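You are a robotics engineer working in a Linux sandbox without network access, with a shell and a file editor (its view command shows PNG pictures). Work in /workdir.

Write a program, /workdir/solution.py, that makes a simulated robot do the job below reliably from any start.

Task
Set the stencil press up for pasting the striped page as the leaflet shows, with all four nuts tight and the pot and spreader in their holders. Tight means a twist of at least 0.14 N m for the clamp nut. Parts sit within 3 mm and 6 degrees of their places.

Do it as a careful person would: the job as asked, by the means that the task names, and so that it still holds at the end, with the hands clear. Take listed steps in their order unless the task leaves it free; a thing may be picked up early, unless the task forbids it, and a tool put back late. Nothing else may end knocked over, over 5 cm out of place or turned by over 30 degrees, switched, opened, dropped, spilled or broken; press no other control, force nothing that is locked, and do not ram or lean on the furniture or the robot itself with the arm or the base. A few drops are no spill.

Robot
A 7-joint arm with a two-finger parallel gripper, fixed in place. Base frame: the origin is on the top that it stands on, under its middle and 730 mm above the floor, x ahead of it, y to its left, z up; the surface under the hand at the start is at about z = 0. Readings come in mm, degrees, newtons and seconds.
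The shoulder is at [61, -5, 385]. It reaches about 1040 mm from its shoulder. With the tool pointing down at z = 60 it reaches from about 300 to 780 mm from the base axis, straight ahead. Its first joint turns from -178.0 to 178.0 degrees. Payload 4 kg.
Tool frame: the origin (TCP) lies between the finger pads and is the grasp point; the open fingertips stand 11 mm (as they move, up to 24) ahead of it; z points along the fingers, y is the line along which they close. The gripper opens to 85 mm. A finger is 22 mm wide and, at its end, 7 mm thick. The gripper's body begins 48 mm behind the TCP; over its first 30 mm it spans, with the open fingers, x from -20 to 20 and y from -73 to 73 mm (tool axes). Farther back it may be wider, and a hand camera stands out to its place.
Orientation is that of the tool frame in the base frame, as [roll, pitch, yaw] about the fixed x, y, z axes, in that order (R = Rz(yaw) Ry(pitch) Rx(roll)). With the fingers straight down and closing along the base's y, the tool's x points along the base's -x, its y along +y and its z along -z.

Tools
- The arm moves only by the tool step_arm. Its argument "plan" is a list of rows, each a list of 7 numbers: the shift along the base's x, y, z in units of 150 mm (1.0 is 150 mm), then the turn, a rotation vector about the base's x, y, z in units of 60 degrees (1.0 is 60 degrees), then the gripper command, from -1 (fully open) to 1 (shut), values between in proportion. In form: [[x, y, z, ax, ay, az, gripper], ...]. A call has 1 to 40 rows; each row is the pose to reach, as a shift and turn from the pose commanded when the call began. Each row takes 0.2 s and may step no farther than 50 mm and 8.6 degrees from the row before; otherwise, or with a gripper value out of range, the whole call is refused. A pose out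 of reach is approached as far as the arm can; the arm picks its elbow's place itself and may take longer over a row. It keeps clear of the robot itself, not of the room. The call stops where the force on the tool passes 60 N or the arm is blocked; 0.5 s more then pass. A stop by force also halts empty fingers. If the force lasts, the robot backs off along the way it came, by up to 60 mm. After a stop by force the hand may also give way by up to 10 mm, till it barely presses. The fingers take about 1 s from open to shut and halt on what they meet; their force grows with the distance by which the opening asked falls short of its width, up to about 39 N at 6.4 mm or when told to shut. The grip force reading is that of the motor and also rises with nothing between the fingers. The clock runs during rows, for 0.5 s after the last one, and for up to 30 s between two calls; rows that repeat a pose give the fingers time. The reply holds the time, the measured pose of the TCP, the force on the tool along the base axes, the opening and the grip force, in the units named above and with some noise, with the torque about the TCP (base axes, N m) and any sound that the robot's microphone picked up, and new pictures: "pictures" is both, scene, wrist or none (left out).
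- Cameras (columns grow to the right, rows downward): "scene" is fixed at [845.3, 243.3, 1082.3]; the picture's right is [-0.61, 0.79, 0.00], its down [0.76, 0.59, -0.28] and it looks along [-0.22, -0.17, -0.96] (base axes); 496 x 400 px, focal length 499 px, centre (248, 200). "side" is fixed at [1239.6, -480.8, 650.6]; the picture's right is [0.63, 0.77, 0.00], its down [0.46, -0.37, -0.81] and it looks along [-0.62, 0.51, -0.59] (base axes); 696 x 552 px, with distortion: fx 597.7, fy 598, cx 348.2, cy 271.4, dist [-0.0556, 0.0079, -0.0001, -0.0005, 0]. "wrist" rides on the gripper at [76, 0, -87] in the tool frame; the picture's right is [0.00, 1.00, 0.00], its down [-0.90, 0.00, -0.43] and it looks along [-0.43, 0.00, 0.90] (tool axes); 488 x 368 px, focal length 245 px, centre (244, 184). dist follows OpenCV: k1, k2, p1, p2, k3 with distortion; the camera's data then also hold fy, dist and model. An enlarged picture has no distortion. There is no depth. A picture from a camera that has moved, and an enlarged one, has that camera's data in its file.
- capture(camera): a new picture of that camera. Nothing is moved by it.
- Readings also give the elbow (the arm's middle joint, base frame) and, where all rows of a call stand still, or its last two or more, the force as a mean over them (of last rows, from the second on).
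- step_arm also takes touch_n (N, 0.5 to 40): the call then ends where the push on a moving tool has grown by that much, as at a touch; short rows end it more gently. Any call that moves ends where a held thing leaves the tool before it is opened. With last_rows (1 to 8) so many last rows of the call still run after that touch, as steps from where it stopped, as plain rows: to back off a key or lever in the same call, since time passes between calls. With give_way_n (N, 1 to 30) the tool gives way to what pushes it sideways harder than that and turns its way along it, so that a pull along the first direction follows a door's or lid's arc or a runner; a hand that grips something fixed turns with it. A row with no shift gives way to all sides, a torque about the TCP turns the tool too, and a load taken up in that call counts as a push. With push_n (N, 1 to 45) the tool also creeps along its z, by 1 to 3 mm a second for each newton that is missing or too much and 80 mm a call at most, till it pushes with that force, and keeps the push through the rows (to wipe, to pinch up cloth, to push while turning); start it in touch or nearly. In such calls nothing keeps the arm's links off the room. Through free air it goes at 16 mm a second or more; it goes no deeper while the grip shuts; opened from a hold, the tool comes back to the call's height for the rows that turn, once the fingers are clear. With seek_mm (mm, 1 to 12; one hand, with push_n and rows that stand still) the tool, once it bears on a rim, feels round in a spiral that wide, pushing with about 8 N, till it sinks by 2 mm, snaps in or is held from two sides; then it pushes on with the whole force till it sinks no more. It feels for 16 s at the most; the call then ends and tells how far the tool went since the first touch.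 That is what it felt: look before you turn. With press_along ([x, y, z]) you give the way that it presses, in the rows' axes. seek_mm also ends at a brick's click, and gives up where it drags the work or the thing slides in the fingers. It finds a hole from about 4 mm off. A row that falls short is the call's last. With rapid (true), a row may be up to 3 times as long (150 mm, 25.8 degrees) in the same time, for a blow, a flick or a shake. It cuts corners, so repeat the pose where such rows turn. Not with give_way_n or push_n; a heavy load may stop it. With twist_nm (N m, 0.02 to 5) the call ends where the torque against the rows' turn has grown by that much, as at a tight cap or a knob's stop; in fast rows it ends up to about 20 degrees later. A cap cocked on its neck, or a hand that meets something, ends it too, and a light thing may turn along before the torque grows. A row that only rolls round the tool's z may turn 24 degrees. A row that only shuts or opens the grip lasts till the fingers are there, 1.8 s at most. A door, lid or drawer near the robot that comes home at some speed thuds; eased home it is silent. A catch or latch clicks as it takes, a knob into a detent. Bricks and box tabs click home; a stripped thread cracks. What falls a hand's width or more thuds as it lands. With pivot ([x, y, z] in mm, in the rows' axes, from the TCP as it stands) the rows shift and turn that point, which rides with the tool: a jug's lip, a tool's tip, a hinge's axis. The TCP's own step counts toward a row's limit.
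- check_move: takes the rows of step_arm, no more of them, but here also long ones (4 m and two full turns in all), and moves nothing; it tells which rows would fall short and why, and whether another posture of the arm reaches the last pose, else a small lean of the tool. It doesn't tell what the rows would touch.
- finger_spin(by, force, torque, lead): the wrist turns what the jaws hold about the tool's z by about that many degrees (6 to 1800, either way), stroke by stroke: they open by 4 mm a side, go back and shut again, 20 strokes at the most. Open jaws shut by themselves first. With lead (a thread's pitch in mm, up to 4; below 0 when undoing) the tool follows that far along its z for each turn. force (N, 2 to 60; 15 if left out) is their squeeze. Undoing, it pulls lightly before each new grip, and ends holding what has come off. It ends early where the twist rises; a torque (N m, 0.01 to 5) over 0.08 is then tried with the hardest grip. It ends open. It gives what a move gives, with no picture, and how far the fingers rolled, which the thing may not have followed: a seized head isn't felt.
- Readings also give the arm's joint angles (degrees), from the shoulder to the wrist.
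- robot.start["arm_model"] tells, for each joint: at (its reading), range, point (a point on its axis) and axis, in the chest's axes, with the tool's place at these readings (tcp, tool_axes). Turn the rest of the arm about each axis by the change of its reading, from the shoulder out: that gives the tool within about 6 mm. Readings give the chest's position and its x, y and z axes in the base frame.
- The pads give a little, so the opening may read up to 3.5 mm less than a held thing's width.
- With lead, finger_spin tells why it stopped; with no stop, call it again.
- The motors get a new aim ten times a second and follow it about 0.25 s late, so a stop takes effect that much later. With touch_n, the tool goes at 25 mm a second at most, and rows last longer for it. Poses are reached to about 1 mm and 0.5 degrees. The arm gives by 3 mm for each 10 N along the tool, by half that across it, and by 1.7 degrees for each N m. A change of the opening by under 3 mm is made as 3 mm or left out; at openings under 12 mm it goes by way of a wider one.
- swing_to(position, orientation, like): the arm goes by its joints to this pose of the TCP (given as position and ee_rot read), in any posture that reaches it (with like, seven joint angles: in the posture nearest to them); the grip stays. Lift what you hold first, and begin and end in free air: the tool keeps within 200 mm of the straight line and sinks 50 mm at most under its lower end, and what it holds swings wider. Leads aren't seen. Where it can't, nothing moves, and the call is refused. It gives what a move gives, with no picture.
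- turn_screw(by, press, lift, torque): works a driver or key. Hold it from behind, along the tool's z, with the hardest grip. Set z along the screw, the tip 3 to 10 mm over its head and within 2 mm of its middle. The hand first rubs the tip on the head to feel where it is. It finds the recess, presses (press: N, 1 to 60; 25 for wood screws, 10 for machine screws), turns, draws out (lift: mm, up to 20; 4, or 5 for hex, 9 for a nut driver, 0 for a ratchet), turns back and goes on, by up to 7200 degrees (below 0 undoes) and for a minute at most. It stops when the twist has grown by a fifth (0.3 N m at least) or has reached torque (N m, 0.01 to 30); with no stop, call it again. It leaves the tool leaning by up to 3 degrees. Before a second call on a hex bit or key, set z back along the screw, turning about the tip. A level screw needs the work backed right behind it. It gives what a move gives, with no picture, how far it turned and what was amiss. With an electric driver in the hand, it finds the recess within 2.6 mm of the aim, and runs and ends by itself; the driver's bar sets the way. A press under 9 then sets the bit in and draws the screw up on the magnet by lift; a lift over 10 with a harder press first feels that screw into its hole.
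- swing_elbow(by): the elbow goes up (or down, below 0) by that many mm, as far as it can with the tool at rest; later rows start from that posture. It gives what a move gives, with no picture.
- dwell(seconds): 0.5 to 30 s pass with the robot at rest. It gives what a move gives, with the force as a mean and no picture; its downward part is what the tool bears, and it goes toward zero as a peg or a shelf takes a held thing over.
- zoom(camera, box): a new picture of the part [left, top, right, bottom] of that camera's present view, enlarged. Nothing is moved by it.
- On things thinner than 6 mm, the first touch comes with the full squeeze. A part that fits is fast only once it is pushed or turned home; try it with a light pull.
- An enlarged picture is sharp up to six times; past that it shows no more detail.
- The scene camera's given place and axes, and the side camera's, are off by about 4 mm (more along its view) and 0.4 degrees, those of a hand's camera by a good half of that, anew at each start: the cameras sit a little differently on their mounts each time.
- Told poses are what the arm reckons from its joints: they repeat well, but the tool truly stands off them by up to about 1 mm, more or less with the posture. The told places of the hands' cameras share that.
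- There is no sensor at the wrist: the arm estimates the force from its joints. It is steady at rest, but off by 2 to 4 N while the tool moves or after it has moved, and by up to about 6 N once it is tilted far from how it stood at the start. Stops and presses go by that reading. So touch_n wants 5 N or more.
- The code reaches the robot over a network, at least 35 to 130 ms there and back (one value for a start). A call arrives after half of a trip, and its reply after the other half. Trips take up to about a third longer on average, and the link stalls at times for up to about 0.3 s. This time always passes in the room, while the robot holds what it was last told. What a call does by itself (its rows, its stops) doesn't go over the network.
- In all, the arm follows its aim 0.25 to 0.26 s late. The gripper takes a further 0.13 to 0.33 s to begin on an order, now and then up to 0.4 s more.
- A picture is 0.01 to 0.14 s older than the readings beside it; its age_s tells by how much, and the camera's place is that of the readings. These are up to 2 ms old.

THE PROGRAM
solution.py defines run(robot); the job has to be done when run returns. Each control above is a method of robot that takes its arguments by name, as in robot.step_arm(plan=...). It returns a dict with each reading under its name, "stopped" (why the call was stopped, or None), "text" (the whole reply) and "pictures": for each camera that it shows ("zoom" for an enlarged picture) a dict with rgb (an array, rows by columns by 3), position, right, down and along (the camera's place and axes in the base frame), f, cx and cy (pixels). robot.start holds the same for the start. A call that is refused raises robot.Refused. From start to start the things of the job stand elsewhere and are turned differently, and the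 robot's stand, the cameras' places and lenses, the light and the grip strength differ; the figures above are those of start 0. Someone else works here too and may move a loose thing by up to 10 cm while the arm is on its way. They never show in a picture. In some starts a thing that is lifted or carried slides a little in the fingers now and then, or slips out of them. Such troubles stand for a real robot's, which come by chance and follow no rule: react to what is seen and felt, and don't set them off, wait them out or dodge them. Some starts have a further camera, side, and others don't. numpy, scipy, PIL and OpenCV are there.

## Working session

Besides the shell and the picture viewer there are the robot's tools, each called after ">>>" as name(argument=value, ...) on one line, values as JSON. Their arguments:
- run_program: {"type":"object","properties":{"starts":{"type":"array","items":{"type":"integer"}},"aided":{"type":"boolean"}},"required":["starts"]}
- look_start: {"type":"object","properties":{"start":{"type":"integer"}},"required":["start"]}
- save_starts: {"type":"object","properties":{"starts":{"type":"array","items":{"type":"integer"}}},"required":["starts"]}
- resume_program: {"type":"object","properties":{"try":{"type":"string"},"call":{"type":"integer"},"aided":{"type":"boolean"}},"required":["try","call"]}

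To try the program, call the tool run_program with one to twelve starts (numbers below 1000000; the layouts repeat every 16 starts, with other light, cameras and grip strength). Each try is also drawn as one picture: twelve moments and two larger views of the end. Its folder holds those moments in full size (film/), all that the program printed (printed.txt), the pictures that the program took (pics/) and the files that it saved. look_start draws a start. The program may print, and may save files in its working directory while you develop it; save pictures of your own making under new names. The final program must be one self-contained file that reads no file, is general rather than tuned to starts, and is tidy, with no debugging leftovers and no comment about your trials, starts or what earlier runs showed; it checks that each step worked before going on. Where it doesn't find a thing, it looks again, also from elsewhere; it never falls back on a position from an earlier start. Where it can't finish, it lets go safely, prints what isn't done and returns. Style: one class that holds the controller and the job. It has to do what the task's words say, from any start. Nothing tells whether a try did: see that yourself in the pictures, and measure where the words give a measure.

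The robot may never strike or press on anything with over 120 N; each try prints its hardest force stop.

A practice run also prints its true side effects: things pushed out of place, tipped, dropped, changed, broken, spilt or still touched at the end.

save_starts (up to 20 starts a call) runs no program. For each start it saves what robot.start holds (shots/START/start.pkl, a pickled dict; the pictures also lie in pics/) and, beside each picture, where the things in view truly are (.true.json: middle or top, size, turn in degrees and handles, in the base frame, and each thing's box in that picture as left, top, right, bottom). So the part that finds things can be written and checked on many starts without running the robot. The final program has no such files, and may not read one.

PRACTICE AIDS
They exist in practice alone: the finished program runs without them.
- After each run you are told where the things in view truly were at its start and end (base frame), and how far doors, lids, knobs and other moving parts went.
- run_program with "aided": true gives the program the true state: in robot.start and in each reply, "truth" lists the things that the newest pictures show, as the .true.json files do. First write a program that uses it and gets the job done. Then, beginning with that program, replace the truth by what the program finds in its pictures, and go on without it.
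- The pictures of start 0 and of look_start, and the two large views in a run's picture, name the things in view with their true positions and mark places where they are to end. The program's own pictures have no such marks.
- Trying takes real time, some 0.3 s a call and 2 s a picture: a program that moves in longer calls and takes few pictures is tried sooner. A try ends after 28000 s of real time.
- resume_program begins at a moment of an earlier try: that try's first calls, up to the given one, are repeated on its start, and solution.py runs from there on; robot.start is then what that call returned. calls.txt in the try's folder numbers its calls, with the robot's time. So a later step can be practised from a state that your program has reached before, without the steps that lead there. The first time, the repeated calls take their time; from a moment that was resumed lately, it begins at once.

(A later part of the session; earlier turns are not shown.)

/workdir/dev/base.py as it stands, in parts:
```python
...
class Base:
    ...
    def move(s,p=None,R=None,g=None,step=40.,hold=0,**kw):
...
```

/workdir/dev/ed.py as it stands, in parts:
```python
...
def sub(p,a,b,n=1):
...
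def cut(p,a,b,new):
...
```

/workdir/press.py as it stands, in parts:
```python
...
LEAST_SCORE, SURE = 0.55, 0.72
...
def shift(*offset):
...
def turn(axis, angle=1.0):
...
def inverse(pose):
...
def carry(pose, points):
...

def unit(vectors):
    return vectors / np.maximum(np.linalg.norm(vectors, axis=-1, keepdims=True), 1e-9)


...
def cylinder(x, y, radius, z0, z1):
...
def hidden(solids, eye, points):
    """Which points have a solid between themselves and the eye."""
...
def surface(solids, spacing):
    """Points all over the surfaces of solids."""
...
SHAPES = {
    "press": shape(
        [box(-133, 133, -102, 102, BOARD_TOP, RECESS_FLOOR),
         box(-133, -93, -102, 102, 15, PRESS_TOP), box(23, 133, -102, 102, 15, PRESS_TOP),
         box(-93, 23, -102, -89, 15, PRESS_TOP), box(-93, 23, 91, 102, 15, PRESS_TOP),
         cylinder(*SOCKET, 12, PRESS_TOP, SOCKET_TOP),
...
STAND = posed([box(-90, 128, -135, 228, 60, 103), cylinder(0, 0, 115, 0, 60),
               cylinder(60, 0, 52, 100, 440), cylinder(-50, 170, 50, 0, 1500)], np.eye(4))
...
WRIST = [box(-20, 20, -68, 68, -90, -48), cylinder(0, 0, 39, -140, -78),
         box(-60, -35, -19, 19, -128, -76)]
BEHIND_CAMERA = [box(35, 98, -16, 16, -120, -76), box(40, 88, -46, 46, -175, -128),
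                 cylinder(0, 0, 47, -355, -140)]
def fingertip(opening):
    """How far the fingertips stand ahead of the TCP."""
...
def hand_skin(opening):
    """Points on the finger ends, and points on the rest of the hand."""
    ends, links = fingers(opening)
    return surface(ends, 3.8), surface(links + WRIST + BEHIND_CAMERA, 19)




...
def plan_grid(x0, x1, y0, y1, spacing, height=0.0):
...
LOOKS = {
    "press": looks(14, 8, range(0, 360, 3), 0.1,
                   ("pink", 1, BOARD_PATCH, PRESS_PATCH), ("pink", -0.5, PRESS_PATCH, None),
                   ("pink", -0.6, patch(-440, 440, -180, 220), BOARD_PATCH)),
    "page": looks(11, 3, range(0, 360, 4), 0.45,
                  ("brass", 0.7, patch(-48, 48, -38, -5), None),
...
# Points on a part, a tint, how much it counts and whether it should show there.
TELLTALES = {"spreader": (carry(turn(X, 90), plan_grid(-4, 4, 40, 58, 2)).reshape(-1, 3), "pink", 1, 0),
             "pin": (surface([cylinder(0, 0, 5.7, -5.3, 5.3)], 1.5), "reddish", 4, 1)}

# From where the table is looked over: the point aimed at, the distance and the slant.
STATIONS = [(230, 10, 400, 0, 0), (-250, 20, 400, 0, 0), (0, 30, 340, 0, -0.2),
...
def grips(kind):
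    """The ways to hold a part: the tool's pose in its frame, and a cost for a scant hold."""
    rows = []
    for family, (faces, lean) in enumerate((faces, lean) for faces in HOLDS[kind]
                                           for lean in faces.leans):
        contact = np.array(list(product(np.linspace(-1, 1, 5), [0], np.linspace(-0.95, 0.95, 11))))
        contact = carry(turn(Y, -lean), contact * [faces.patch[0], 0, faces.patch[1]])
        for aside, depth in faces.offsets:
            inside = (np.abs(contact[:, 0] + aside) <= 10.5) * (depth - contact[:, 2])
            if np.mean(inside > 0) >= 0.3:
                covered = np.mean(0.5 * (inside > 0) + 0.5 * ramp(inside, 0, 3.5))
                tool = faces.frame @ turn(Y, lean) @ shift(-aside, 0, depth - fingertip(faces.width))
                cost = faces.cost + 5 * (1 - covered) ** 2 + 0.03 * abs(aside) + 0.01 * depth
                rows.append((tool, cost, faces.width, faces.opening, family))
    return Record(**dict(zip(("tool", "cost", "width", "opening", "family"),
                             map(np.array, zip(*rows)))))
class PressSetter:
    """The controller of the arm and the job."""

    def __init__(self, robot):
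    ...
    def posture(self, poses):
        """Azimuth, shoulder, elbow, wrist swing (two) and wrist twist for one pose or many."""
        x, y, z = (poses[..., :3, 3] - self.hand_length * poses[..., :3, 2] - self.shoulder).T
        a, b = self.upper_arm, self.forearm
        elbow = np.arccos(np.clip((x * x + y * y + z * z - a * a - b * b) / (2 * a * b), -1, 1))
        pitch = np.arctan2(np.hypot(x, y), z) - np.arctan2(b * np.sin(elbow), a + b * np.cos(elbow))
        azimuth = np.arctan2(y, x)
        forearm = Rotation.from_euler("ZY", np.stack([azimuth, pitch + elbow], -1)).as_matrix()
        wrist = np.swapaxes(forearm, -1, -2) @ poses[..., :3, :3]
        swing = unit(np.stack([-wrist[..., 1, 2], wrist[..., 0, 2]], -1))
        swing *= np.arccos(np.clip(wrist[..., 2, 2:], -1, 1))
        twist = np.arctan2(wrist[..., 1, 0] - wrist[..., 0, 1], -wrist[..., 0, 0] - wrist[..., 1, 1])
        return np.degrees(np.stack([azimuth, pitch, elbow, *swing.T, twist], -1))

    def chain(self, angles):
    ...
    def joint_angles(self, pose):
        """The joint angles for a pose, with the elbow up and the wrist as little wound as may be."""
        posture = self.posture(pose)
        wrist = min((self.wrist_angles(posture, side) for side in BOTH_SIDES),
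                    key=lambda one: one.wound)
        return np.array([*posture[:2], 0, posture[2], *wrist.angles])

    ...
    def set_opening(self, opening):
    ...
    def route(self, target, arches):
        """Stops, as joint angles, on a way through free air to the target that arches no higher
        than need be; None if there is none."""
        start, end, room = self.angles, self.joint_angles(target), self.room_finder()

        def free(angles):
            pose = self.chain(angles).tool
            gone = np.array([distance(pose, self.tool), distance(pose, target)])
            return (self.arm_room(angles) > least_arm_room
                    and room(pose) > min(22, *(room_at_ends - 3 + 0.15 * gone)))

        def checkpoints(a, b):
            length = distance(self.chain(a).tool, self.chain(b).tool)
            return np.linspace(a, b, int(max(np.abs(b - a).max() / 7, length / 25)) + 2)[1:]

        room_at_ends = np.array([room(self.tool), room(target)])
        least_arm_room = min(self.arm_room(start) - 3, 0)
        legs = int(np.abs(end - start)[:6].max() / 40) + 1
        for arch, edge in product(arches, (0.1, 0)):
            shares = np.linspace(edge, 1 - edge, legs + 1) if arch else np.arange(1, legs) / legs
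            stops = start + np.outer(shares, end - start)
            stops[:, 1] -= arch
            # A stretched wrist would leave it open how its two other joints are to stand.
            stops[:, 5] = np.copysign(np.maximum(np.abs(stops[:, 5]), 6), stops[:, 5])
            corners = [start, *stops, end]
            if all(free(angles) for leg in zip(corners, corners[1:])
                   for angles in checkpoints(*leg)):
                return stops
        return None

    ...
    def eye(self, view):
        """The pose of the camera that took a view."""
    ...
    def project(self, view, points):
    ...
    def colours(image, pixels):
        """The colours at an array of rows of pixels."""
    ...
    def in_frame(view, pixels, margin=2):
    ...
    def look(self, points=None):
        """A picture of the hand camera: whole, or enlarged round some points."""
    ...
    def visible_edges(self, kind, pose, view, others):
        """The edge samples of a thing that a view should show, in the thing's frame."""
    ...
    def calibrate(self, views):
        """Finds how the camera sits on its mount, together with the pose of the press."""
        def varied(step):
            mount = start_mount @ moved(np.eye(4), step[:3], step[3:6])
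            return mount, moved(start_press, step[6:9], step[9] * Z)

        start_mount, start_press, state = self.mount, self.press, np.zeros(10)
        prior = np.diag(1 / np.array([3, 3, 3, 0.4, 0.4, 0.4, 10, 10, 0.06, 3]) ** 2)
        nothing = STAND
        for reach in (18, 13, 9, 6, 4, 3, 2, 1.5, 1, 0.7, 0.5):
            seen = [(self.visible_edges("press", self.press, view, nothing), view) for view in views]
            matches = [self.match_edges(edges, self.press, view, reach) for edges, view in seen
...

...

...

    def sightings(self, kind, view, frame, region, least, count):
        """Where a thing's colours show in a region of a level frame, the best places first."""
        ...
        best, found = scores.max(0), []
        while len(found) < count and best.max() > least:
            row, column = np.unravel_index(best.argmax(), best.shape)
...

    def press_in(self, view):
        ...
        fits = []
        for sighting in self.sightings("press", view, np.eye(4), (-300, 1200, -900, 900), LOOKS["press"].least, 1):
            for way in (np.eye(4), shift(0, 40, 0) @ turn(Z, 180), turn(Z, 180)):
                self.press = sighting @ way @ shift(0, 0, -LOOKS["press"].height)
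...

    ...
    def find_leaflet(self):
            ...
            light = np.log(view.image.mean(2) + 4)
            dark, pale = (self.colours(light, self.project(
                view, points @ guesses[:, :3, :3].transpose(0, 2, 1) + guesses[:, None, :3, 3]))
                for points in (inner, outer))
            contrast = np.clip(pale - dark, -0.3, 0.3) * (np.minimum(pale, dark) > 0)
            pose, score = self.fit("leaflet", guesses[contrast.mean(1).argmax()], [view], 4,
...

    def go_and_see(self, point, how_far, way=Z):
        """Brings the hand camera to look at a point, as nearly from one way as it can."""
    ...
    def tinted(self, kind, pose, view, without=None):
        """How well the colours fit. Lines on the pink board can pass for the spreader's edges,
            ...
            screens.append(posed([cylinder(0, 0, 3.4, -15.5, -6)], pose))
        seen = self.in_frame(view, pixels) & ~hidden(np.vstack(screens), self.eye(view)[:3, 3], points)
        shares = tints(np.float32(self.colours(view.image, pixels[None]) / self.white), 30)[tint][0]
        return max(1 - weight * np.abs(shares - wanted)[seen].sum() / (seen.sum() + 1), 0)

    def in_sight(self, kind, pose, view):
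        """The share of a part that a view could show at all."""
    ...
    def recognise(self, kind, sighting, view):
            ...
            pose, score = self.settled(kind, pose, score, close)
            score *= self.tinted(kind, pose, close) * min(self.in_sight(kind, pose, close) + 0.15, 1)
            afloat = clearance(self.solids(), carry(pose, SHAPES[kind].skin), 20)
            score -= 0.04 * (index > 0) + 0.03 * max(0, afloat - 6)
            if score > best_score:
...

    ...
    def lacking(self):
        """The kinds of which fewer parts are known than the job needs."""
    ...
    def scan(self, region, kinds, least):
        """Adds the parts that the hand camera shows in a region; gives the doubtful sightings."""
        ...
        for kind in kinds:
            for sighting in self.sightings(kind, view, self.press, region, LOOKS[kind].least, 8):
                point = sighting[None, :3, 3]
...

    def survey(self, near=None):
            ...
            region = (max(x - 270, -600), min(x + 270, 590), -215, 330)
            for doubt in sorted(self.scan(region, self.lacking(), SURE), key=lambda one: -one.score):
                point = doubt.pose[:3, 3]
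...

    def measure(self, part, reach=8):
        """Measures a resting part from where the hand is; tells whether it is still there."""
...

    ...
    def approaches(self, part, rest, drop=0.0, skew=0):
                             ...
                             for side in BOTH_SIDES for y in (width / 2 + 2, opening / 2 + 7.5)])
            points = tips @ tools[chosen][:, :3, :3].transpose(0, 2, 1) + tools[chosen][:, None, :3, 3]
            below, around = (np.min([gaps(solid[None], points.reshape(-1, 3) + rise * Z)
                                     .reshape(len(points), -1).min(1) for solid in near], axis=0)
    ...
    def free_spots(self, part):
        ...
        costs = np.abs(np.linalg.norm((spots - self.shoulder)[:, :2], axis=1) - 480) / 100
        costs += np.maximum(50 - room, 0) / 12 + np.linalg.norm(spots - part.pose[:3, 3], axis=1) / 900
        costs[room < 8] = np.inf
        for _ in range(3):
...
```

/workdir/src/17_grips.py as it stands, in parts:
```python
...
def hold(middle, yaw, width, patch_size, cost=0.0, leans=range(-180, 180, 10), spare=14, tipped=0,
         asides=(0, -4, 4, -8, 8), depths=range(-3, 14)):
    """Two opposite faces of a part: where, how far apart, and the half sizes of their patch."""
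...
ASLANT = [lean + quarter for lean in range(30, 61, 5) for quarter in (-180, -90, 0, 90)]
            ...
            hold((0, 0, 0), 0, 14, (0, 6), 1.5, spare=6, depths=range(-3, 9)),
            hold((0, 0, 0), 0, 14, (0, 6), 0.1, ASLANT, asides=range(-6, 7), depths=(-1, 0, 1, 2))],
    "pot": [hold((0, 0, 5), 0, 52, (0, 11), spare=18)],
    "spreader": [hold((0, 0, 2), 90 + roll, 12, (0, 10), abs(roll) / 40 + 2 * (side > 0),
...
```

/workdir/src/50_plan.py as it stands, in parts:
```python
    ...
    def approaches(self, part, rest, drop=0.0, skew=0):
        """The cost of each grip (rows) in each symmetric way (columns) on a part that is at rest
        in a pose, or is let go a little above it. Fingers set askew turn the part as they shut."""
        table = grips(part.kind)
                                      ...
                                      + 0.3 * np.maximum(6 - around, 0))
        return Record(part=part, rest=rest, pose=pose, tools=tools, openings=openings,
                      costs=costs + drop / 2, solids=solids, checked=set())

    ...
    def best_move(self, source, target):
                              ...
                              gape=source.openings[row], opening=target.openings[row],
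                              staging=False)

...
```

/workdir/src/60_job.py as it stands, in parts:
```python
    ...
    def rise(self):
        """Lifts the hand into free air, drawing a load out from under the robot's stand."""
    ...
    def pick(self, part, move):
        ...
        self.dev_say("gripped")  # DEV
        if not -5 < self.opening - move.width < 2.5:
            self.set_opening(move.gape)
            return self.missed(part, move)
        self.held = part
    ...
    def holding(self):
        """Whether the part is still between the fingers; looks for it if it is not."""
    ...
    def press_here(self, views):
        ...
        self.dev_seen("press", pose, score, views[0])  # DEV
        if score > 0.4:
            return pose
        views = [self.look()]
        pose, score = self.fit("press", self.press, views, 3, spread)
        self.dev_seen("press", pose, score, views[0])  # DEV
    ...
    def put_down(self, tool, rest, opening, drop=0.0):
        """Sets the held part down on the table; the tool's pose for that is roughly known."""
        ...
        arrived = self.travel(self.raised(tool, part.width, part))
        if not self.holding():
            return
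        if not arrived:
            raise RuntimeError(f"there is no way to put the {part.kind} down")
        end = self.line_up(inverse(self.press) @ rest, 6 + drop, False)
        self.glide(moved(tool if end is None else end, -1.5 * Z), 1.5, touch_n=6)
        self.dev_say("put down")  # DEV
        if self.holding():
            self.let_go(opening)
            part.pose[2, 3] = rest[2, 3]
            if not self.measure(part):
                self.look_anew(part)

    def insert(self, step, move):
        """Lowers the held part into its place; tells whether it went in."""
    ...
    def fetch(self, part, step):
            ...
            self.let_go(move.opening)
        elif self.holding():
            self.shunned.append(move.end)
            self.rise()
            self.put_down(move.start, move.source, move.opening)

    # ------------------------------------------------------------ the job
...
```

```bash
cd /workdir && cat dev/mc.py dev/why.py dev/sim.py dev/harness.py dev/stub.py dev/brief.sh; ps aux | grep mc.py
```

```text
import os; os.environ['OMP_NUM_THREADS']='1'; os.environ['OPENBLAS_NUM_THREADS']='1'
import sys; sys.path.insert(0,'/workdir/dev')
from sim import *
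from multiprocessing import Pool
from scipy.optimize import minimize
def settle(J,kind,Q):
    pts=surface(SHAPES[kind].solids,2.0); I=inverse(J.press)
    def drop(a,full=False):
        R=turn([a[0],a[1],0])@shift(-Q[:3,3])@Q; p=carry(R,pts)+Q[:3,3]*[1,1,0]
        fl=np.where((np.abs(p[:,0])<400)&(p[:,1]>-140)&(p[:,1]<180),8,0); z=(fl-p[:,2]).max()
        return shift(Q[0,3],Q[1,3],z)@R if full else z
    a=np.zeros(2)
    for st in (2,1,.5):
        for _ in range(20):
            c=[a+st*np.array([np.cos(t),np.sin(t)]) for t in np.arange(16)*np.pi/8]; z=[drop(x) for x in c]
            if min(z)<drop(a)-1e-3 and np.linalg.norm(a)<32: a=c[int(np.argmin(z))]
            else: break
    return J.press@drop(a,True)
def sample(seed,kind):
    r=np.random.default_rng(seed); J=world(int(r.integers(16)))
    J.leaflet=J.press@shift(r.uniform(-70,70),r.uniform(213,251),0)@turn(Z,r.uniform(-8,8))
    s=advance(J,kind,int(r.integers(sum(x.kind==kind for x in J.steps))))
    J.parts=[p for p in J.parts if p.kind!=kind or any(p is x.part for x in J.steps)]
    for _ in range(200):
        if kind in('bar','nut'): xy=(r.uniform(-418,-90 if kind=='nut' else -200),r.uniform(-155,200)) if r.random()<.5 else (r.uniform(-418,-200),r.uniform(120,200))
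        elif kind=='pin': xy=(r.uniform(-290,205),r.uniform(125,215)) if r.random()<.8 else (r.uniform(155,205),r.uniform(-60,130))
        elif kind=='pot': xy=(r.uniform(185,345),r.uniform(-160,-55))
        else: xy=(r.uniform(-380,380),r.uniform(-130,170))
        rest=RESTS[kind][0] if kind not in('pin','nut') or r.random()<.6 else RESTS[kind][int(r.choice([1,2]))]
        Q=settle(J,kind,shift(*xy,0)@turn(Z,r.uniform(0,360))@rest) if kind!='pin' else J.press@shift(*xy,8*(xy[1]<180))@turn(Z,r.uniform(0,360))@rest
        if clearance(J.solids(),carry(Q,SHAPES[kind].skin)+[0,0,.6])>-.3 and clearance(J.solids(),carry(Q,SHAPES[kind].skin[:]*[1.25,1.08,1])+[0,0,6])>0: break
    part=Record(kind=kind,pose=Q,failures=0); J.parts.append(part); return J,part,s
def f(a):
    J,part,s=sample(*a); Q=part.pose; t=time.time(); c=chain(J,part,s)
    return a,c,f'base {Q[:3,3].round()} r {np.linalg.norm(Q[:2,3]-[60,0]):.0f} {rel(J,Q)} lf {(inverse(J.press)@J.leaflet)[:2,3].round()} {time.time()-t:.0f}s'
if __name__=='__main__':
    for kind in sys.argv[1].split(','):
        with Pool(os.cpu_count()) as p: R=p.map(f,[(k,kind) for k in range(int(sys.argv[2]))],1)
        bad=[x for x in R if x[1][-1][0]!='G']; print(kind,'bad',len(bad),'of',len(R),'staged',sum(len(x[1])>1 for x in R))
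        for x in bad: print(' ',x[0][0],x[1],x[2])
import sys; sys.path.insert(0,'/workdir/dev')
from mc import *
def why(J,part,n=6):
    src=J.approaches(part,part.pose); T=grips(part.kind)
    tools=src.tools.reshape(-1,4,4); tilt=np.degrees(np.arccos(np.clip(-tools[:,2,2],-1,1))); ok=tilt<66
    print('steep',ok.sum(),'strain ok',np.isfinite(J.strain(tools[ok])).sum(),'tips ok',np.isfinite(src.costs).sum(),'neigh',[(p.kind,round(clearance(posed(SHAPES[p.kind].solids,p.pose),carry(part.pose,SHAPES[part.kind].skin)))) for p in J.parts if p is not part and distance(p.pose,part.pose)<90])
    seen=set(); out=[]
    for row,col in zip(*np.unravel_index(np.argsort(src.costs+T.cost[:,None],axis=None),src.costs.shape)):
        if not np.isfinite(src.costs[row,col]) or len(seen)>150: break
        if (T.family[row],col) in seen: continue
        seen.add((T.family[row],col)); tool=src.tools[row,col]; op=T.opening[row]; backed=tool@shift(0,0,-BACK); above=J.raised(backed,op)
        solids=np.vstack([src.solids,posed(SHAPES[part.kind].solids,part.pose)]); e,b=hand_skin(round(op))
        way=[tool,tool@shift(0,0,-BACK/2),*(moved(backed,z*Z) for z in (0,15,35))]
        ar=min(J.arm_room(J.joint_angles(p)) for p in(tool,above)); fe=min(clearance(solids,carry(p,e)) for p in way); fb=min(clearance(solids,carry(p,b)) for p in way)
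        who=int(np.min([gaps(solids,carry(p,b)).min(1) for p in way],0).argmin())
        out.append((min(ar-2,fe-.8,fb-7,0 if np.isfinite(J.strain(above)) else -5),f'fam {T.family[row]} col {col} cost {src.costs[row,col]+T.cost[row]:.1f} post {J.posture(tool).round()} above {J.strain(above):.1f} arm {ar:.0f} fing {fe:.1f} body {fb:.1f} who {who}/{len(solids)}'))
    for m,t in sorted(out,key=lambda x:-x[0])[:n]: print('   ',t)
if __name__=='__main__':
    for k in sys.argv[2].split(','):
        J,part,s=sample(int(k),sys.argv[1]); print(k,end=' '); why(J,part,4)
import sys; sys.path.insert(0,'/workdir/dev')
from harness import *
from truth import things, press as tpress
KIND={'page':'page','stencil':'stencil','pin':'pin','bar':'bar','nut':'nut','pot':'pot','spreader':'spreader'}
def world(k):
    J=Dev(Fake(k)); T=things(k); p,yaw,R=tpress(T); J.press=shift(*p,0)@turn(Z,yaw); 
    lf=[x for x in T if 'leaflet' in x['name']]
    J.leaflet=J.press@shift(0,232,0)
    if lf:
        a=lf[0]['yaw']; J.leaflet=shift(*lf[0]['centre'][:2],0)@turn(Z,a)@shift(0,-58,0)
    for x in T:
        w=x['name'].split()[-1]
        if w in KIND and x['name']!='stencil press':
            c=np.array(x['centre']); Q=shift(*c[:2],0)@turn(Z,x['yaw'])
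            if w=='spreader': Q=J.press@shift(240,6,21)@turn(Y,90)@turn(Z,90)
            else:
                Q=Q@RESTS[w][0]; Q[2,3]+=max(x['foot_top_z'][0],0)
            J.parts.append(Record(kind=w,pose=Q,failures=0))
    J.angles=np.array([0,30,0,90,0,60,0.]); J.tool=J.chain(J.angles).tool; return J
def advance(J,kind,nth=0):
    n=0
    for s in J.steps:
        if s.kind==kind:
            if n==nth: return s
            n+=1
        L=J.loose(s.kind)
        if not L: L=[Record(kind=s.kind,failures=0)]; J.parts+=L
        s.part=L[0]; s.part.pose=J.press@s.place
def chain(J,part,step,n=4,verbose=False):
    out=[]
    for k in range(n):
        m=J.plan(part,step)
        if m is None: return out+['NONE']
        if verbose: J.dev_move(part,m)
        out.append(f"{'S' if m.staging else 'G'}{m.cost:.0f}({angle_between(m.start[:3,2],-Z):.0f}>{angle_between(m.end[:3,2],-Z):.0f},d{m.drop:.1f}{',skew' if m.gape>m.opening else ''})")
        if not m.staging: return out
        part.pose=m.target
    return out+['LOOP']
import sys; sys.path.insert(0,'/workdir'); sys.path.insert(0,'/workdir/dev')
import pickle, traceback, time, os, numpy as np, cv2
import press as P
from press import *
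del run
np.set_printoptions(precision=2,suppress=True,linewidth=170)
def overlay(J,v,items,up=1.5,without=None):
    im=cv2.resize(np.clip(v.rgb,0,255).astype(np.uint8),None,fx=up,fy=up,interpolation=cv2.INTER_CUBIC)
    for kind,pose in items:
        if pose is None: continue
        e=J.visible_edges(kind,pose,v,STAND)
        if len(e)<5: continue
        m=J.match_edges(e,pose,v,.5); ok=m.weight*(np.abs(J.misses(m,pose))<1+.25*m.scale)
        for p,o in zip(J.project(v,carry(pose,e[:,:3])),ok):
            cv2.circle(im,tuple(int(x) for x in np.round(((p+.5)*up-.5)*8)),9,(0,255,0) if o>.5 else (0,0,255),-1,cv2.LINE_AA,3)
    return im
def rel(J,Q):
    if Q is None: return 'None'
    L=inverse(J.press)@Q; return f"{L[:3,3]} z{L[:3,2]} yaw {np.degrees(np.arctan2(L[1,0],L[0,0])):.1f}"
class Dev(PressSetter):
    log=None
    def __init__(s,robot):
        s.log=[]; s.nview=0; s.allviews=[]; super().__init__(robot)
    def view_of(s,pic,on_hand=True):
        v=super().view_of(pic,on_hand); v.rgb=pic['rgb']; v.n=s.nview; s.nview+=1
        s.allviews.append(dict(jpg=cv2.imencode('.jpg',pic['rgb'],[1,96,cv2.IMWRITE_JPEG_SAMPLING_FACTOR,cv2.IMWRITE_JPEG_SAMPLING_FACTOR_444])[1],told=v.told,tool=v.tool,on_hand=v.on_hand,opening=v.opening,focal=v.focal,centre=v.centre,
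            parts=[(p.kind,p.pose.copy(),p is s.held) for p in getattr(s,'parts',[])]))
        return v
    def dev_seen(s,kind,pose,score,view,held=False):
        ex=''
        if held and pose is not None:
            o,w=difference(s.held.in_hand,inverse(view.tool)@pose); ex=f' inhand d {o} {w}'
        if kind=='press':
            o,w=difference(np.eye(4),inverse(s.press)@pose); print(f'  [{view.n}] press {score:.2f} d {o} {w}')
        else: print(f'  [{view.n}] {kind} {score:.2f} {rel(s,pose)}{ex}')
        s.log.append((view.n,kind,pose,score,held))
    def dev_move(s,part,m):
        t=lambda T: f"tilt {angle_between(T[:3,2],-Z):.0f} post {s.posture(T).round(0)}"
        print(f'MOVE {part.kind} t={s.reading["clock"]} cost {m.cost:.1f} stage {m.staging} {rel(s,m.target) if m.staging else ""} from {t(m.start)} to {t(m.end)} grip {m.in_hand[:3,3]}')
    def dev_say(s,tag,end=None):
        r=s.reading; ex='' if end is None else f' off {s.tool[:3,3]-end[:3,3]}'
        print(f'  {tag} t={r["clock"]} F {r["wrist_force"]} T {r["ft_torque"]} op {r["opening"]} gf {r["gripper_force"]} {(r["stopped"] or "")[:40]}{ex}')
    def follow(s,poses,**o):
        st=super().follow(poses,**o)
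        if st: print('  STOP',st[:48] if 'force on the tool changed' in st else st,s.reading['wrist_force'],rel(s,s.tool) if s.press is not None else '')
        return st
    def calibrate(s,views):
        r=super().calibrate(views); print('calibrate',r,difference(np.eye(4),s.mount),s.press[:3,3],len(views)); return r
    def note(s,r):
        super().note(r); t=r.get('text','')
        for l in t.split('\n'):
            if any(w in l for w in ('leant','sound','thud','crack','click')) and l not in getattr(s,'_said',[]): print('  !!',l,'t',r['clock'])
    def look_anew(s,near):
        print('  ANEW t',s.reading['clock']); s.anew=getattr(s,'anew',0)+1; super().look_anew(near)
    def swing(s,angles,target=None):
        r=super().swing(angles,target)
        if r and (np.abs(s.angles-angles).max()>8 or not s.at(s.commanded,3,2)): print('  LANDED',s.angles,'want',angles.round(),*difference(s.commanded,s.tool))
        if not r and s.reading['stopped']: print('  SWING STOP',s.reading['stopped'],s.reading['wrist_force'],s.angles,angles.round())
        return r
    def travel(s,target):
        r=super().travel(target)
        if not r: print('  NOT ARRIVED',s.angles,'want',s.joint_angles(target).round(),rel(s,target))
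        return r
    def do(s,step):
        print(f'== {step.kind} {step.place[:2,3]} t={s.reading["clock"]}'); s.checkpoint(); super().do(step)
    def checkpoint(s):
        if not hasattr(s.robot,'n'): return
        st={k:v for k,v in s.__dict__.items() if k not in('robot','log','allviews','reading','nview')}
        pickle.dump(st,open(f'state_{s.robot.n}.pkl','wb')); print('  checkpoint call',s.robot.n)
    def dump(s):
        pickle.dump(dict(views=s.allviews,log=s.log,mount=s.mount,white=s.white,press=s.press,leaflet=s.leaflet,parts=[(p.kind,p.pose) for p in s.parts]),open('log.pkl','wb'))
class Count:
    def __init__(s,robot,n=0): s.r=robot; s.n=n; s.start=robot.start; s.Refused=robot.Refused
    def __getattr__(s,k):
        f=getattr(s.r,k)
        def g(**a): s.n+=1; return f(**a)
        return g
def go(robot,fn=None,cls=Dev,resume=None):
    t=time.time(); out=sys.stdout; sys.stdout=open('log.txt','w',buffering=1)
    if resume:
        import glob
        d=sorted(glob.glob(f'/workdir/runs/{resume[0]}*'),key=len)[0]; F=Fake(int(d.split('start')[-1].split('_')[0])); J=cls(F)
        J.__dict__.update(pickle.load(open(f'{d}/state_{resume[1]}.pkl','rb'))); J.robot=Count(robot,resume[1]); J.robot.start=F.start
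        J.note(J.robot.dwell(seconds=.5))
    else: J=cls(Count(robot))
    try: (fn or cls.run)(J)
    except Exception as e: traceback.print_exc(file=sys.stdout); print('EXC',repr(e),file=out)
    J.dump(); sys.stdout=out; L=open('log.txt').read()
    print('END t',J.reading['clock'],{k:L.count(k) for k in ('ANEW','slipped','leant','REFUSED','LANDED','SWING STOP','NOT ARR','fell short','MOVED','gripped','sought','Stopped','Not done')},'real',round(time.time()-t),'views',J.nview,'done',sum(s.part is not None for s in J.steps))
def subset(J,kinds):
    J.find_press(); J.find_leaflet(); J.survey()
    for s in J.steps:
        if s.kind in kinds: J.do(s)
def truth(J,word,reply=None):
    r=reply or J.robot.capture(camera='wrist'); t=r.get('truth') or []
    if isinstance(t,dict): t=t.get('things',t)
    return [{k:x[k] for k in ('centre','yaw','tilt','foot_top_z') if k in x} for x in t if word in x['name']]
class Fake:
    Refused=Exception
    def __init__(s,k): s.start=pickle.load(open(f'/workdir/shots/{k%16}/start.pkl','rb'))
def load(run):
    import glob
    d=sorted(glob.glob(f'/workdir/runs/{run}*'),key=len)[0]; k=int(d.split('start')[-1].split('_')[0]); L=pickle.load(open(d+'/log.pkl','rb'))
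    J=Dev(Fake(k)); J.mount,J.white,J.press,J.leaflet=L['mount'],L['white'],L['press'],L['leaflet']
    def view(n):
        v=Record(**L['views'][n]); v.rgb=cv2.imdecode(v.jpg,1); v.image=cv2.GaussianBlur(v.rgb.astype(np.float32),(0,0),.8); v.n=n; return v
    return J,L,view
if __name__=='__main__':
    from show import sheet
    J,L,view=load(sys.argv[1]); idx=[]
    for a in sys.argv[2].split(','):
        idx+=list(range(int(a.split('-')[0]),min(int(a.split('-')[-1])+1,len(L['views']))))
    cols=int(sys.argv[3]) if len(sys.argv)>3 else 4; w=int(sys.argv[4]) if len(sys.argv)>4 else 488
    ims=[];lab=[]
    for n in idx:
        it=[e for e in L['log'] if e[0]==n]
        ims.append(overlay(J,view(n),[] if len(sys.argv)>5 else [(e[1],e[2]) for e in it],max(1,w/488))); lab.append(f'{n} '+' '.join(f'{e[1]} {e[3]:.2f}' for e in it))
    sheet(ims,'/workdir/tmp/v.png',cols,w,lab)
import sys; sys.path.insert(0,'/workdir/dev')
from harness import *
def run(robot): go(robot)
#!/bin/sh
# brief.sh RUN [from] [to]: log without routine lines
grep -v "^    sight\|\] press\|checkpoint\|^gauge\|^position\|^ee_rot\|^wrist_f\|^ft_tor\|^opening\|^gripper_f\|^joint\|^elbow\|^chest\|^clock\|force on the tool changed" /workdir/runs/$1/log.txt | awk '!(/^  \[[0-9]+\] / && $3<0.5 && !/inhand/ && !/pin/)' | sed 's/ F \[[^]]*\] T \[[^]]*\]//; s/stopped in row [0-9]*: the force on the tool */touch /; s/  */ /g' | cut -c1-190 | sed -n "${2:-1},${3:-400}p"
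agent     6590  0.0  0.0   4320  2664 ?        S    02:32   0:00 grep mc.py
```

```bash
cd /workdir && timeout 550 python3 dev/why.py pin 14,18,25,42,55,90; cat tmp/mc1.txt | tail -8
```

```text
14 steep 28832 strain ok 20698 tips ok 22 neigh []
    fam 44 col 13 cost 6.1 post [ 37.  53. 129.  18.  -2.  33.] above 0.2 arm 45 fing 1.3 body -5.7 who 30/52
    fam 64 col 1 cost 7.2 post [  37.   53.  129.   18.   -2. -147.] above 1.1 arm 45 fing 1.3 body -5.7 who 30/52
    fam 63 col 1 cost 5.5 post [  31.   53.  137.   12.  -19. -141.] above 2.5 arm 61 fing 1.6 body -5.9 who 30/52
    fam 45 col 13 cost 4.7 post [ 31.  53. 137.  12. -19.  39.] above 1.8 arm 61 fing 1.6 body -5.9 who 30/52
18 steep 28832 strain ok 19204 tips ok 10 neigh [('nut', 40)]
    fam 44 col 11 cost 6.0 post [-39.  58.  95. -19.  29. -28.] above 0.1 arm 55 fing 1.3 body -5.5 who 30/50
    fam 9 col 11 cost 4.5 post [-36.  55. 105. -13.  13. -30.] above 0.1 arm 65 fing 2.0 body -5.5 who 30/50
    fam 45 col 11 cost 4.6 post [-37.  56. 104. -13.  13. -29.] above 0.1 arm 64 fing 1.1 body -5.7 who 30/50
25 steep 28832 strain ok 22404 tips ok 262 neigh [('bar', 60), ('nut', 2)]
    fam 32 col 0 cost 6.0 post [  -9.   81.   53.   47.   72. -116.] above 1.0 arm 94 fing -1.6 body 10.5 who 46/50
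    fam 68 col 0 cost 7.4 post [  -9.   81.   53.   47.   72. -116.] above 1.0 arm 94 fing -1.9 body 10.7 who 46/50
    fam 83 col 0 cost 6.1 post [ -12.   74.   65.   37.   63. -119.] above 0.8 arm 101 fing -2.8 body 15.4 who 46/50
    fam 88 col 12 cost 5.4 post [-12.  74.  65.  37.  63.  61.] above 0.4 arm 101 fing -2.8 body 15.4 who 46/50
42 steep 28832 strain ok 18452 tips ok 0 neigh []
55 steep 28832 strain ok 18920 tips ok 0 neigh []
90 steep 28832 strain ok 19527 tips ok 0 neigh [('bar', 19)]
pin bad 6 of 100 staged 31
  14 ['NONE'] base [383. 114.   7.] r 343 [-18.56 193.61   7.  ] z[-0.9  -0.44  0.  ] yaw -153.9 lf [-19. 240.] 1s
  18 ['NONE'] base [ 501. -227.    7.] r 496 [-134.77  191.26    7.  ] z[ 0.95 -0.32  0.  ] yaw -18.6 lf [ 30. 224.] 1s
  25 ['NONE'] base [ 491. -250.    7.] r 498 [-194.42  214.18    7.  ] z[0.15 0.99 0.  ] yaw 81.3 lf [-70. 221.] 1s
  42 ['NONE'] base [268.   3.   7.] r 208 [192.93 193.5    7.  ] z[-0.95  0.31  0.  ] yaw 162.1 lf [ -9. 246.] 1s
  55 ['NONE'] base [313.  35.   7.] r 255 [ 82.85 188.38   7.  ] z[-1.    0.06  0.  ] yaw 176.8 lf [ 52. 221.] 1s
  90 ['NONE'] base [296. 142.   7.] r 276 [-227.93  187.99    7.  ] z[1. 0. 0.] yaw 0.1 lf [ 25. 233.] 1s
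pot bad 0 of 100 staged 0
```

```bash
cd /workdir && for k in page stencil pin bar nut pot spreader; do echo -n "$k: "; cat runs/02[0-3]_start*/log.txt | grep "inhand" | grep "\] $k " | awk '{print $3}' | sort -n | awk '{a[NR]=$1} END{print NR, a[1],a[2],a[3],a[4],a[5],a[6], "p10",a[int(NR*.1)+1],"med",a[int(NR/2)]}'; done; ls runs | tail -30; cat tmp/mc1.txt | tail -5
```

```text
page: 46 0.57 0.64 0.79 0.81 0.84 0.85 p10 0.84 med 0.93
stencil: 40 0.88 0.90 0.90 0.91 0.91 0.91 p10 0.91 med 0.93
pin: 87 0.72 0.78 0.79 0.80 0.80 0.80 p10 0.82 med 0.87
bar: 88 0.65 0.84 0.85 0.85 0.85 0.85 p10 0.86 med 0.89
nut: 152 0.59 0.73 0.75 0.78 0.80 0.80 p10 0.84 med 0.92
pot: 36 0.76 0.77 0.79 0.79 0.79 0.79 p10 0.79 med 0.84
spreader: 60 0.49 0.50 0.56 0.56 0.57 0.63 p10 0.64 med 0.73
016_start4
017_start6
017_start8
018_start1
018_start10
018_start3
018_start6
019_start8
020_start17
020_start18
020_start19
020_start21
020_start25
020_start26
020_start27
020_start28
021_start19
021_start38
021_start39
021_start45
022_start0
023_start16
023_start20
023_start22
023_start30
023_start31
023_start33
023_start34
023_start41
024_start34
  25 ['NONE'] base [ 491. -250.    7.] r 498 [-194.42  214.18    7.  ] z[0.15 0.99 0.  ] yaw 81.3 lf [-70. 221.] 1s
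  42 ['NONE'] base [268.   3.   7.] r 208 [192.93 193.5    7.  ] z[-0.95  0.31  0.  ] yaw 162.1 lf [ -9. 246.] 1s
  55 ['NONE'] base [313.  35.   7.] r 255 [ 82.85 188.38   7.  ] z[-1.    0.06  0.  ] yaw 176.8 lf [ 52. 221.] 1s
  90 ['NONE'] base [296. 142.   7.] r 276 [-227.93  187.99    7.  ] z[1. 0. 0.] yaw 0.1 lf [ 25. 233.] 1s
pot bad 0 of 100 staged 0
```

```bash
cd /workdir && for r in 020_start* 021_start* 023_start*; do :; done; for d in runs/02[013]_start*; do [ -f $d/log.txt ] && echo "$d $(grep -c ANEW $d/log.txt) anew, $(grep -c slipped $d/log.txt) slips, $(grep -c gripped $d/log.txt) grips, $(grep -c sought $d/log.txt) sought; $(tail -3 $d/log.txt | grep -v '^ ' | tail -1)"; done; cat runs/023_start16/printed.txt | head -20
```

```text
runs/020_start17 0 anew, 0 slips, 13 grips, 1 sought; The press is set up.
runs/020_start18 1 anew, 0 slips, 13 grips, 2 sought; The press is set up.
runs/020_start19 13 anew, 2 slips, 12 grips, 0 sought; Not done: placing the nut, placing the nut, placing the nut, placing the nut, placing the pot, placing the spreader.
runs/020_start21 1 anew, 0 slips, 16 grips, 1 sought; The press is set up.
runs/020_start25 0 anew, 0 slips, 14 grips, 1 sought; The press is set up.
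runs/020_start26 1 anew, 0 slips, 13 grips, 0 sought; The press is set up.
runs/020_start27 0 anew, 0 slips, 13 grips, 0 sought; The press is set up.
runs/020_start28 2 anew, 1 slips, 14 grips, 0 sought; The press is set up.
runs/021_start19 1 anew, 0 slips, 14 grips, 1 sought; The press is set up.
runs/021_start38 0 anew, 0 slips, 15 grips, 3 sought; The press is set up.
runs/021_start39 1 anew, 0 slips, 13 grips, 0 sought; The press is set up.
runs/021_start45 0 anew, 0 slips, 13 grips, 0 sought; The press is set up.
runs/023_start16 0 anew, 0 slips, 13 grips, 1 sought; The press is set up.
runs/023_start20 0 anew, 0 slips, 13 grips, 3 sought; The press is set up.
runs/023_start22 1 anew, 0 slips, 15 grips, 3 sought; The press is set up.
runs/023_start30 1 anew, 0 slips, 12 grips, 1 sought; The press is set up.
runs/023_start31 0 anew, 0 slips, 13 grips, 1 sought; The press is set up.
runs/023_start33 1 anew, 0 slips, 12 grips, 0 sought; The press is set up.
runs/023_start34 1 anew, 0 slips, 13 grips, 1 sought; The press is set up.
runs/023_start41 0 anew, 0 slips, 5 grips, 0 sought; Not done: placing the bar, placing the nut, placing the nut, placing the nut, placing the nut, placing the pot, placing the spreader.
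END t 1335.2 {'ANEW': 0, 'slipped': 0, 'leant': 0, 'REFUSED': 0, 'LANDED': 0, 'SWING STOP': 0, 'NOT ARR': 1, 'fell short': 0, 'MOVED': 0, 'gripped': 13, 'sought': 1, 'Stopped': 0, 'Not done': 0} real 1754 views 129 done 12
```

```bash
cd /workdir && cp -r src src_ctx6 && cat dev/ed.py && python3 - <<'E'
import sys; sys.path.insert(0,'dev')
from ed import *
sub('src/17_grips.py','''            hold((0, 0, 0), 0, 14, (0, 6), 0.1, ASLANT, asides=range(-6, 7), depths=(-1, 0, 1, 2))],
''','''            hold((0, 0, 0), 0, 14, (0, 6), 0.1, ASLANT, asides=range(-6, 7), depths=range(-1, 3)),
            hold((0, 0, -4.5), 0, 21, (2, 2), 6, [0], 10, tipped=90)],
''')
sub('src/60_job.py','''        if not -5 < self.opening - move.width < 2.5:
            self.set_opening(move.gape)
''','''        if move.askew or not -5 < self.opening - move.width < 2.5:
            self.set_opening(move.gape)
''')
sub('src/50_plan.py','''                              staging=False)''','''                              askew=source.skew != 0, staging=False)''')
sub('src/50_plan.py','''        return Record(part=part, rest=rest, pose=pose, tools=tools, openings=openings,
''','''        return Record(part=part, rest=rest, pose=pose, skew=skew, tools=tools, openings=openings,
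''')
sub('src/50_plan.py','''Fingers set askew turn the part as they shut."""''','''Fingers set askew only turn the part."""''')
sub('src/60_job.py','''        if score > 0.4:
            part.in_hand = inverse(tool) @ pose
        return score > 0.4
''','''        if score < (0.4 if part.kind in ("page", "spreader") else LEAST_SCORE):
            return False
        part.in_hand = inverse(tool) @ pose
        return True
''')
sub('src/60_job.py','''        if not self.holding():
            return
        if not arrived:
            raise RuntimeError(f"there is no way to put the {part.kind} down")
''','''        if not self.holding() or not arrived:
            return
''')
sub('src/60_job.py','''        elif self.holding():
            self.shunned.append(move.end)
            self.rise()
            self.put_down(move.start, move.source, move.opening)
''','''        if self.holding():
            self.shunned.append(move.end)
            self.rise()
            self.put_down(move.start, move.source, move.opening)
        if self.holding():
            raise RuntimeError(f"there is no way to put the {part.kind} down")
''')
E
./build.sh; awk 'length>100{print FILENAME": "FNR": "length}' src/*; cat tmp/mc1.txt | tail -5
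```

```text
def P(p):
    import glob
    return p if p.startswith('/') else glob.glob(f'/workdir/src/{p}*.py')[0]
def sub(p,a,b,n=1):
    p=P(p); s=open(p).read(); assert a in s,(p,a); open(p,'w').write(s.replace(a,b) if n==0 else s.replace(a,b,n))
def cut(p,a,b,new):
    p=P(p); s=open(p).read(); i=s.index(a); j=s.index(b,i) if b else len(s); open(p,'w').write(s[:i]+new+s[j:])
src/15_looks.py: 75: 104
src/17_grips.py: 108: 101
src/20_arm.py: 41: 101
src/20_arm.py: 63: 101
src/30_vision.py: 210: 101
src/40_find.py: 37: 115
src/40_find.py: 184: 103
src/40_find.py: 210: 101
src/40_find.py: 266: 101
src/40_find.py: 269: 105
src/40_find.py: 272: 105
src/50_plan.py: 28: 103
src/50_plan.py: 88: 103
  25 ['NONE'] base [ 491. -250.    7.] r 498 [-194.42  214.18    7.  ] z[0.15 0.99 0.  ] yaw 81.3 lf [-70. 221.] 1s
  42 ['NONE'] base [268.   3.   7.] r 208 [192.93 193.5    7.  ] z[-0.95  0.31  0.  ] yaw 162.1 lf [ -9. 246.] 1s
  55 ['NONE'] base [313.  35.   7.] r 255 [ 82.85 188.38   7.  ] z[-1.    0.06  0.  ] yaw 176.8 lf [ 52. 221.] 1s
  90 ['NONE'] base [296. 142.   7.] r 276 [-227.93  187.99    7.  ] z[1. 0. 0.] yaw 0.1 lf [ 25. 233.] 1s
pot bad 0 of 100 staged 0Traceback (most recent call last):
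  File "<stdin>", line 3, in <module>
  File "/workdir/dev/ed.py", line 5, in sub
    p=P(p); s=open(p).read(); assert a in s,(p,a); open(p,'w').write(s.replace(a,b) if n==0 else s.replace(a,b,n))
  File "/workdir/dev/ed.py", line 3, in P
    return p if p.startswith('/') else glob.glob(f'/workdir/src/{p}*.py')[0]
                                       ~~~~~~~~~~~~~~~~~~~~~~~~~~~~~~~~~~^^^
IndexError: list index out of range
```

```bash
cd /workdir && python3 - <<'E'
import sys; sys.path.insert(0,'dev')
from ed import *
sub('17','''            hold((0, 0, 0), 0, 14, (0, 6), 0.1, ASLANT, asides=range(-6, 7), depths=(-1, 0, 1, 2))],
''','''            hold((0, 0, 0), 0, 14, (0, 6), 0.1, ASLANT, asides=range(-6, 7), depths=range(-1, 3)),
            hold((0, 0, -4.5), 0, 21, (2, 2), 6, [0], 10, tipped=90)],
''')
sub('60','''        if not -5 < self.opening - move.width < 2.5:
            self.set_opening(move.gape)
''','''        if move.askew or not -5 < self.opening - move.width < 2.5:
            self.set_opening(move.gape)
''')
sub('50','''                              staging=False)''','''                              askew=source.skew != 0, staging=False)''')
sub('50','''        return Record(part=part, rest=rest, pose=pose, tools=tools, openings=openings,
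''','''        return Record(part=part, rest=rest, pose=pose, skew=skew, tools=tools, openings=openings,
''')
sub('50','''Fingers set askew turn the part as they shut."""''','''Fingers set askew only turn the part."""''')
sub('60','''        if score > 0.4:
            part.in_hand = inverse(tool) @ pose
        return score > 0.4
''','''        if score < (0.4 if part.kind in ("page", "spreader") else LEAST_SCORE):
            return False
        part.in_hand = inverse(tool) @ pose
        return True
''')
sub('60','''        if not self.holding():
            return
        if not arrived:
            raise RuntimeError(f"there is no way to put the {part.kind} down")
''','''        if not self.holding() or not arrived:
            return
''')
sub('60','''        elif self.holding():
            self.shunned.append(move.end)
            self.rise()
            self.put_down(move.start, move.source, move.opening)
''','''        if self.holding():
            self.shunned.append(move.end)
            self.rise()
            self.put_down(move.start, move.source, move.opening)
        if self.holding():
            raise RuntimeError(f"there is no way to put the {part.kind} down")
''')
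# ---- tidy
sub('10','''    return surface(ends, 3.8), surface(links + WRIST + BEHIND_CAMERA, 19)


''','''    return surface(ends, 3.8), surface(links + WRIST + BEHIND_CAMERA, 19)
''')
sub('15','''TELLTALES = {"spreader": (carry(turn(X, 90), plan_grid(-4, 4, 40, 58, 2)).reshape(-1, 3), "pink", 1, 0),
             "pin": (surface([cylinder(0, 0, 5.7, -5.3, 5.3)], 1.5), "reddish", 4, 1)}''','''TELLTALES = {
    "spreader": (carry(turn(X, 90), plan_grid(-4, 4, 40, 58, 2)).reshape(-1, 3), "pink", 1, 0),
    "pin": (surface([cylinder(0, 0, 5.7, -5.3, 5.3)], 1.5), "reddish", 4, 1),
}''')
sub('17','''                tool = faces.frame @ turn(Y, lean) @ shift(-aside, 0, depth - fingertip(faces.width))
''','''                origin = shift(-aside, 0, depth - fingertip(faces.width))
                tool = faces.frame @ turn(Y, lean) @ origin
''')
sub('17','''                             map(np.array, zip(*rows)))))
''','''                             map(np.array, zip(*rows)))))


''')
sub('20','''        twist = np.arctan2(wrist[..., 1, 0] - wrist[..., 0, 1], -wrist[..., 0, 0] - wrist[..., 1, 1])
''','''        twist = np.arctan2(wrist[..., 1, 0] - wrist[..., 0, 1],
                           -wrist[..., 0, 0] - wrist[..., 1, 1])
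''')
sub('20','''"""The joint angles for a pose, with the elbow up and the wrist as little wound as may be."""''','''"""The joint angles for a pose, with the elbow up and the wrist least wound."""''')
sub('20','''        for arch, edge in product(arches, (0.1, 0)):
            shares = np.linspace(edge, 1 - edge, legs + 1) if arch else np.arange(1, legs) / legs
''','''        for arch, edge in [(arch, edge) for arch in arches for edge in ((0.1, 0) if arch else (0,))]:
            shares = np.linspace(edge, 1 - edge, legs + 1) if arch else np.arange(1, legs) / legs
''')
sub('30','''        nothing = STAND
''','')
sub('30','''self.visible_edges("press", self.press, view, nothing), view) for view in views]''','''self.visible_edges("press", self.press, view, STAND), view) for view in views]''')
sub('40','''        for sighting in self.sightings("press", view, np.eye(4), (-300, 1200, -900, 900), LOOKS["press"].least, 1):
''','''        for sighting in self.sightings("press", view, np.eye(4), (-300, 1200, -900, 900), 1):
''')
sub('40','''    def sightings(self, kind, view, frame, region, least, count):''','''    def sightings(self, kind, view, frame, region, count):''')
sub('40','''best.max() > least:''','''best.max() > look.least:''')
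sub('40','''self.sightings(kind, view, self.press, region, LOOKS[kind].least, 8)''','''self.sightings(kind, view, self.press, region, 8)''')
sub('40','''        seen = self.in_frame(view, pixels) & ~hidden(np.vstack(screens), self.eye(view)[:3, 3], points)
''','''        seen = ~hidden(np.vstack(screens), self.eye(view)[:3, 3], points)
        seen &= self.in_frame(view, pixels)
''')
sub('40','''            score *= self.tinted(kind, pose, close) * min(self.in_sight(kind, pose, close) + 0.15, 1)
''','''            score *= self.tinted(kind, pose, close)
            score *= min(self.in_sight(kind, pose, close) + 0.15, 1)
''')
cut('40','''            for doubt in sorted(self.scan(region''','''    def measure(self''','''            doubts = self.scan(region, self.lacking(), SURE)
            for doubt in sorted(doubts, key=lambda one: -one.score):
                if doubt.kind in self.lacking():
                    self.look_closer(doubt.kind, doubt.pose[:3, 3])

    def look_closer(self, kind, point):
        """Scans a small region round a doubtful sighting from nearby."""
        radius = SHAPES[kind].radius
        if self.go_and_see(point, 190 + radius, unit(Z + 0.5 * unit(point * [1, 1, 0]))):
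            x, y, _ = carry(inverse(self.press), point)
            size = 35 + radius
            self.scan((x - size, x + size, y - size, y + size), [kind], LEAST_SCORE + 0.06)

''')
sub('50','''            points = tips @ tools[chosen][:, :3, :3].transpose(0, 2, 1) + tools[chosen][:, None, :3, 3]
''','''            points = carry_each(tools[chosen], tips)
''')
sub('40','''            dark, pale = (self.colours(light, self.project(
                view, points @ guesses[:, :3, :3].transpose(0, 2, 1) + guesses[:, None, :3, 3]))
                for points in (inner, outer))
''','''            dark, pale = (self.colours(light, self.project(view, carry_each(guesses, points)))
                          for points in (inner, outer))
''')
sub('10','''def unit(vectors):''','''def carry_each(poses, points):
    return points @ poses[:, :3, :3].transpose(0, 2, 1) + poses[:, None, :3, 3]


def unit(vectors):''')
sub('50','''        costs += np.maximum(50 - room, 0) / 12 + np.linalg.norm(spots - part.pose[:3, 3], axis=1) / 900
''','''        costs += np.linalg.norm(spots - part.pose[:3, 3], axis=1) / 900
        costs += np.maximum(50 - room, 0) / 12
''')
E
head -3 src/30_vision.py | cat -A | cut -c1-80; tail -3 src/20_arm.py | cat -A| cut -c1-80;  tail -3 src/30_vision.py | cat -A| cut -c1-80; head -3 src/50_plan.py | cat -A| cut -c1-80; head -5 src/15_looks.py | cat -A| cut -c1-80;  ./build.sh; awk 'length>100{print FILENAME": "FNR": "length}' src/*; python3 -m pyflakes press.py; python3 -m pycodestyle --version
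```

```text
    # ------------------------------------------------------------ pictures$
$
    @staticmethod$
            if self.at(target, 3.5, 2.5):$
                return True$
        return False$
            self.mount, self.press = varied(state)$
        return np.mean(np.abs(misses) < 1.2)$
$
$
    # ------------------------------------------------------------ choosing grip
$
$
$
# ---------------------------------------------------------------- colours$
$
def ramp(value, low, high):$
src/20_arm.py: 192: 101
python3.13: No module named pyflakes
python3.13: No module named pycodestyle
```

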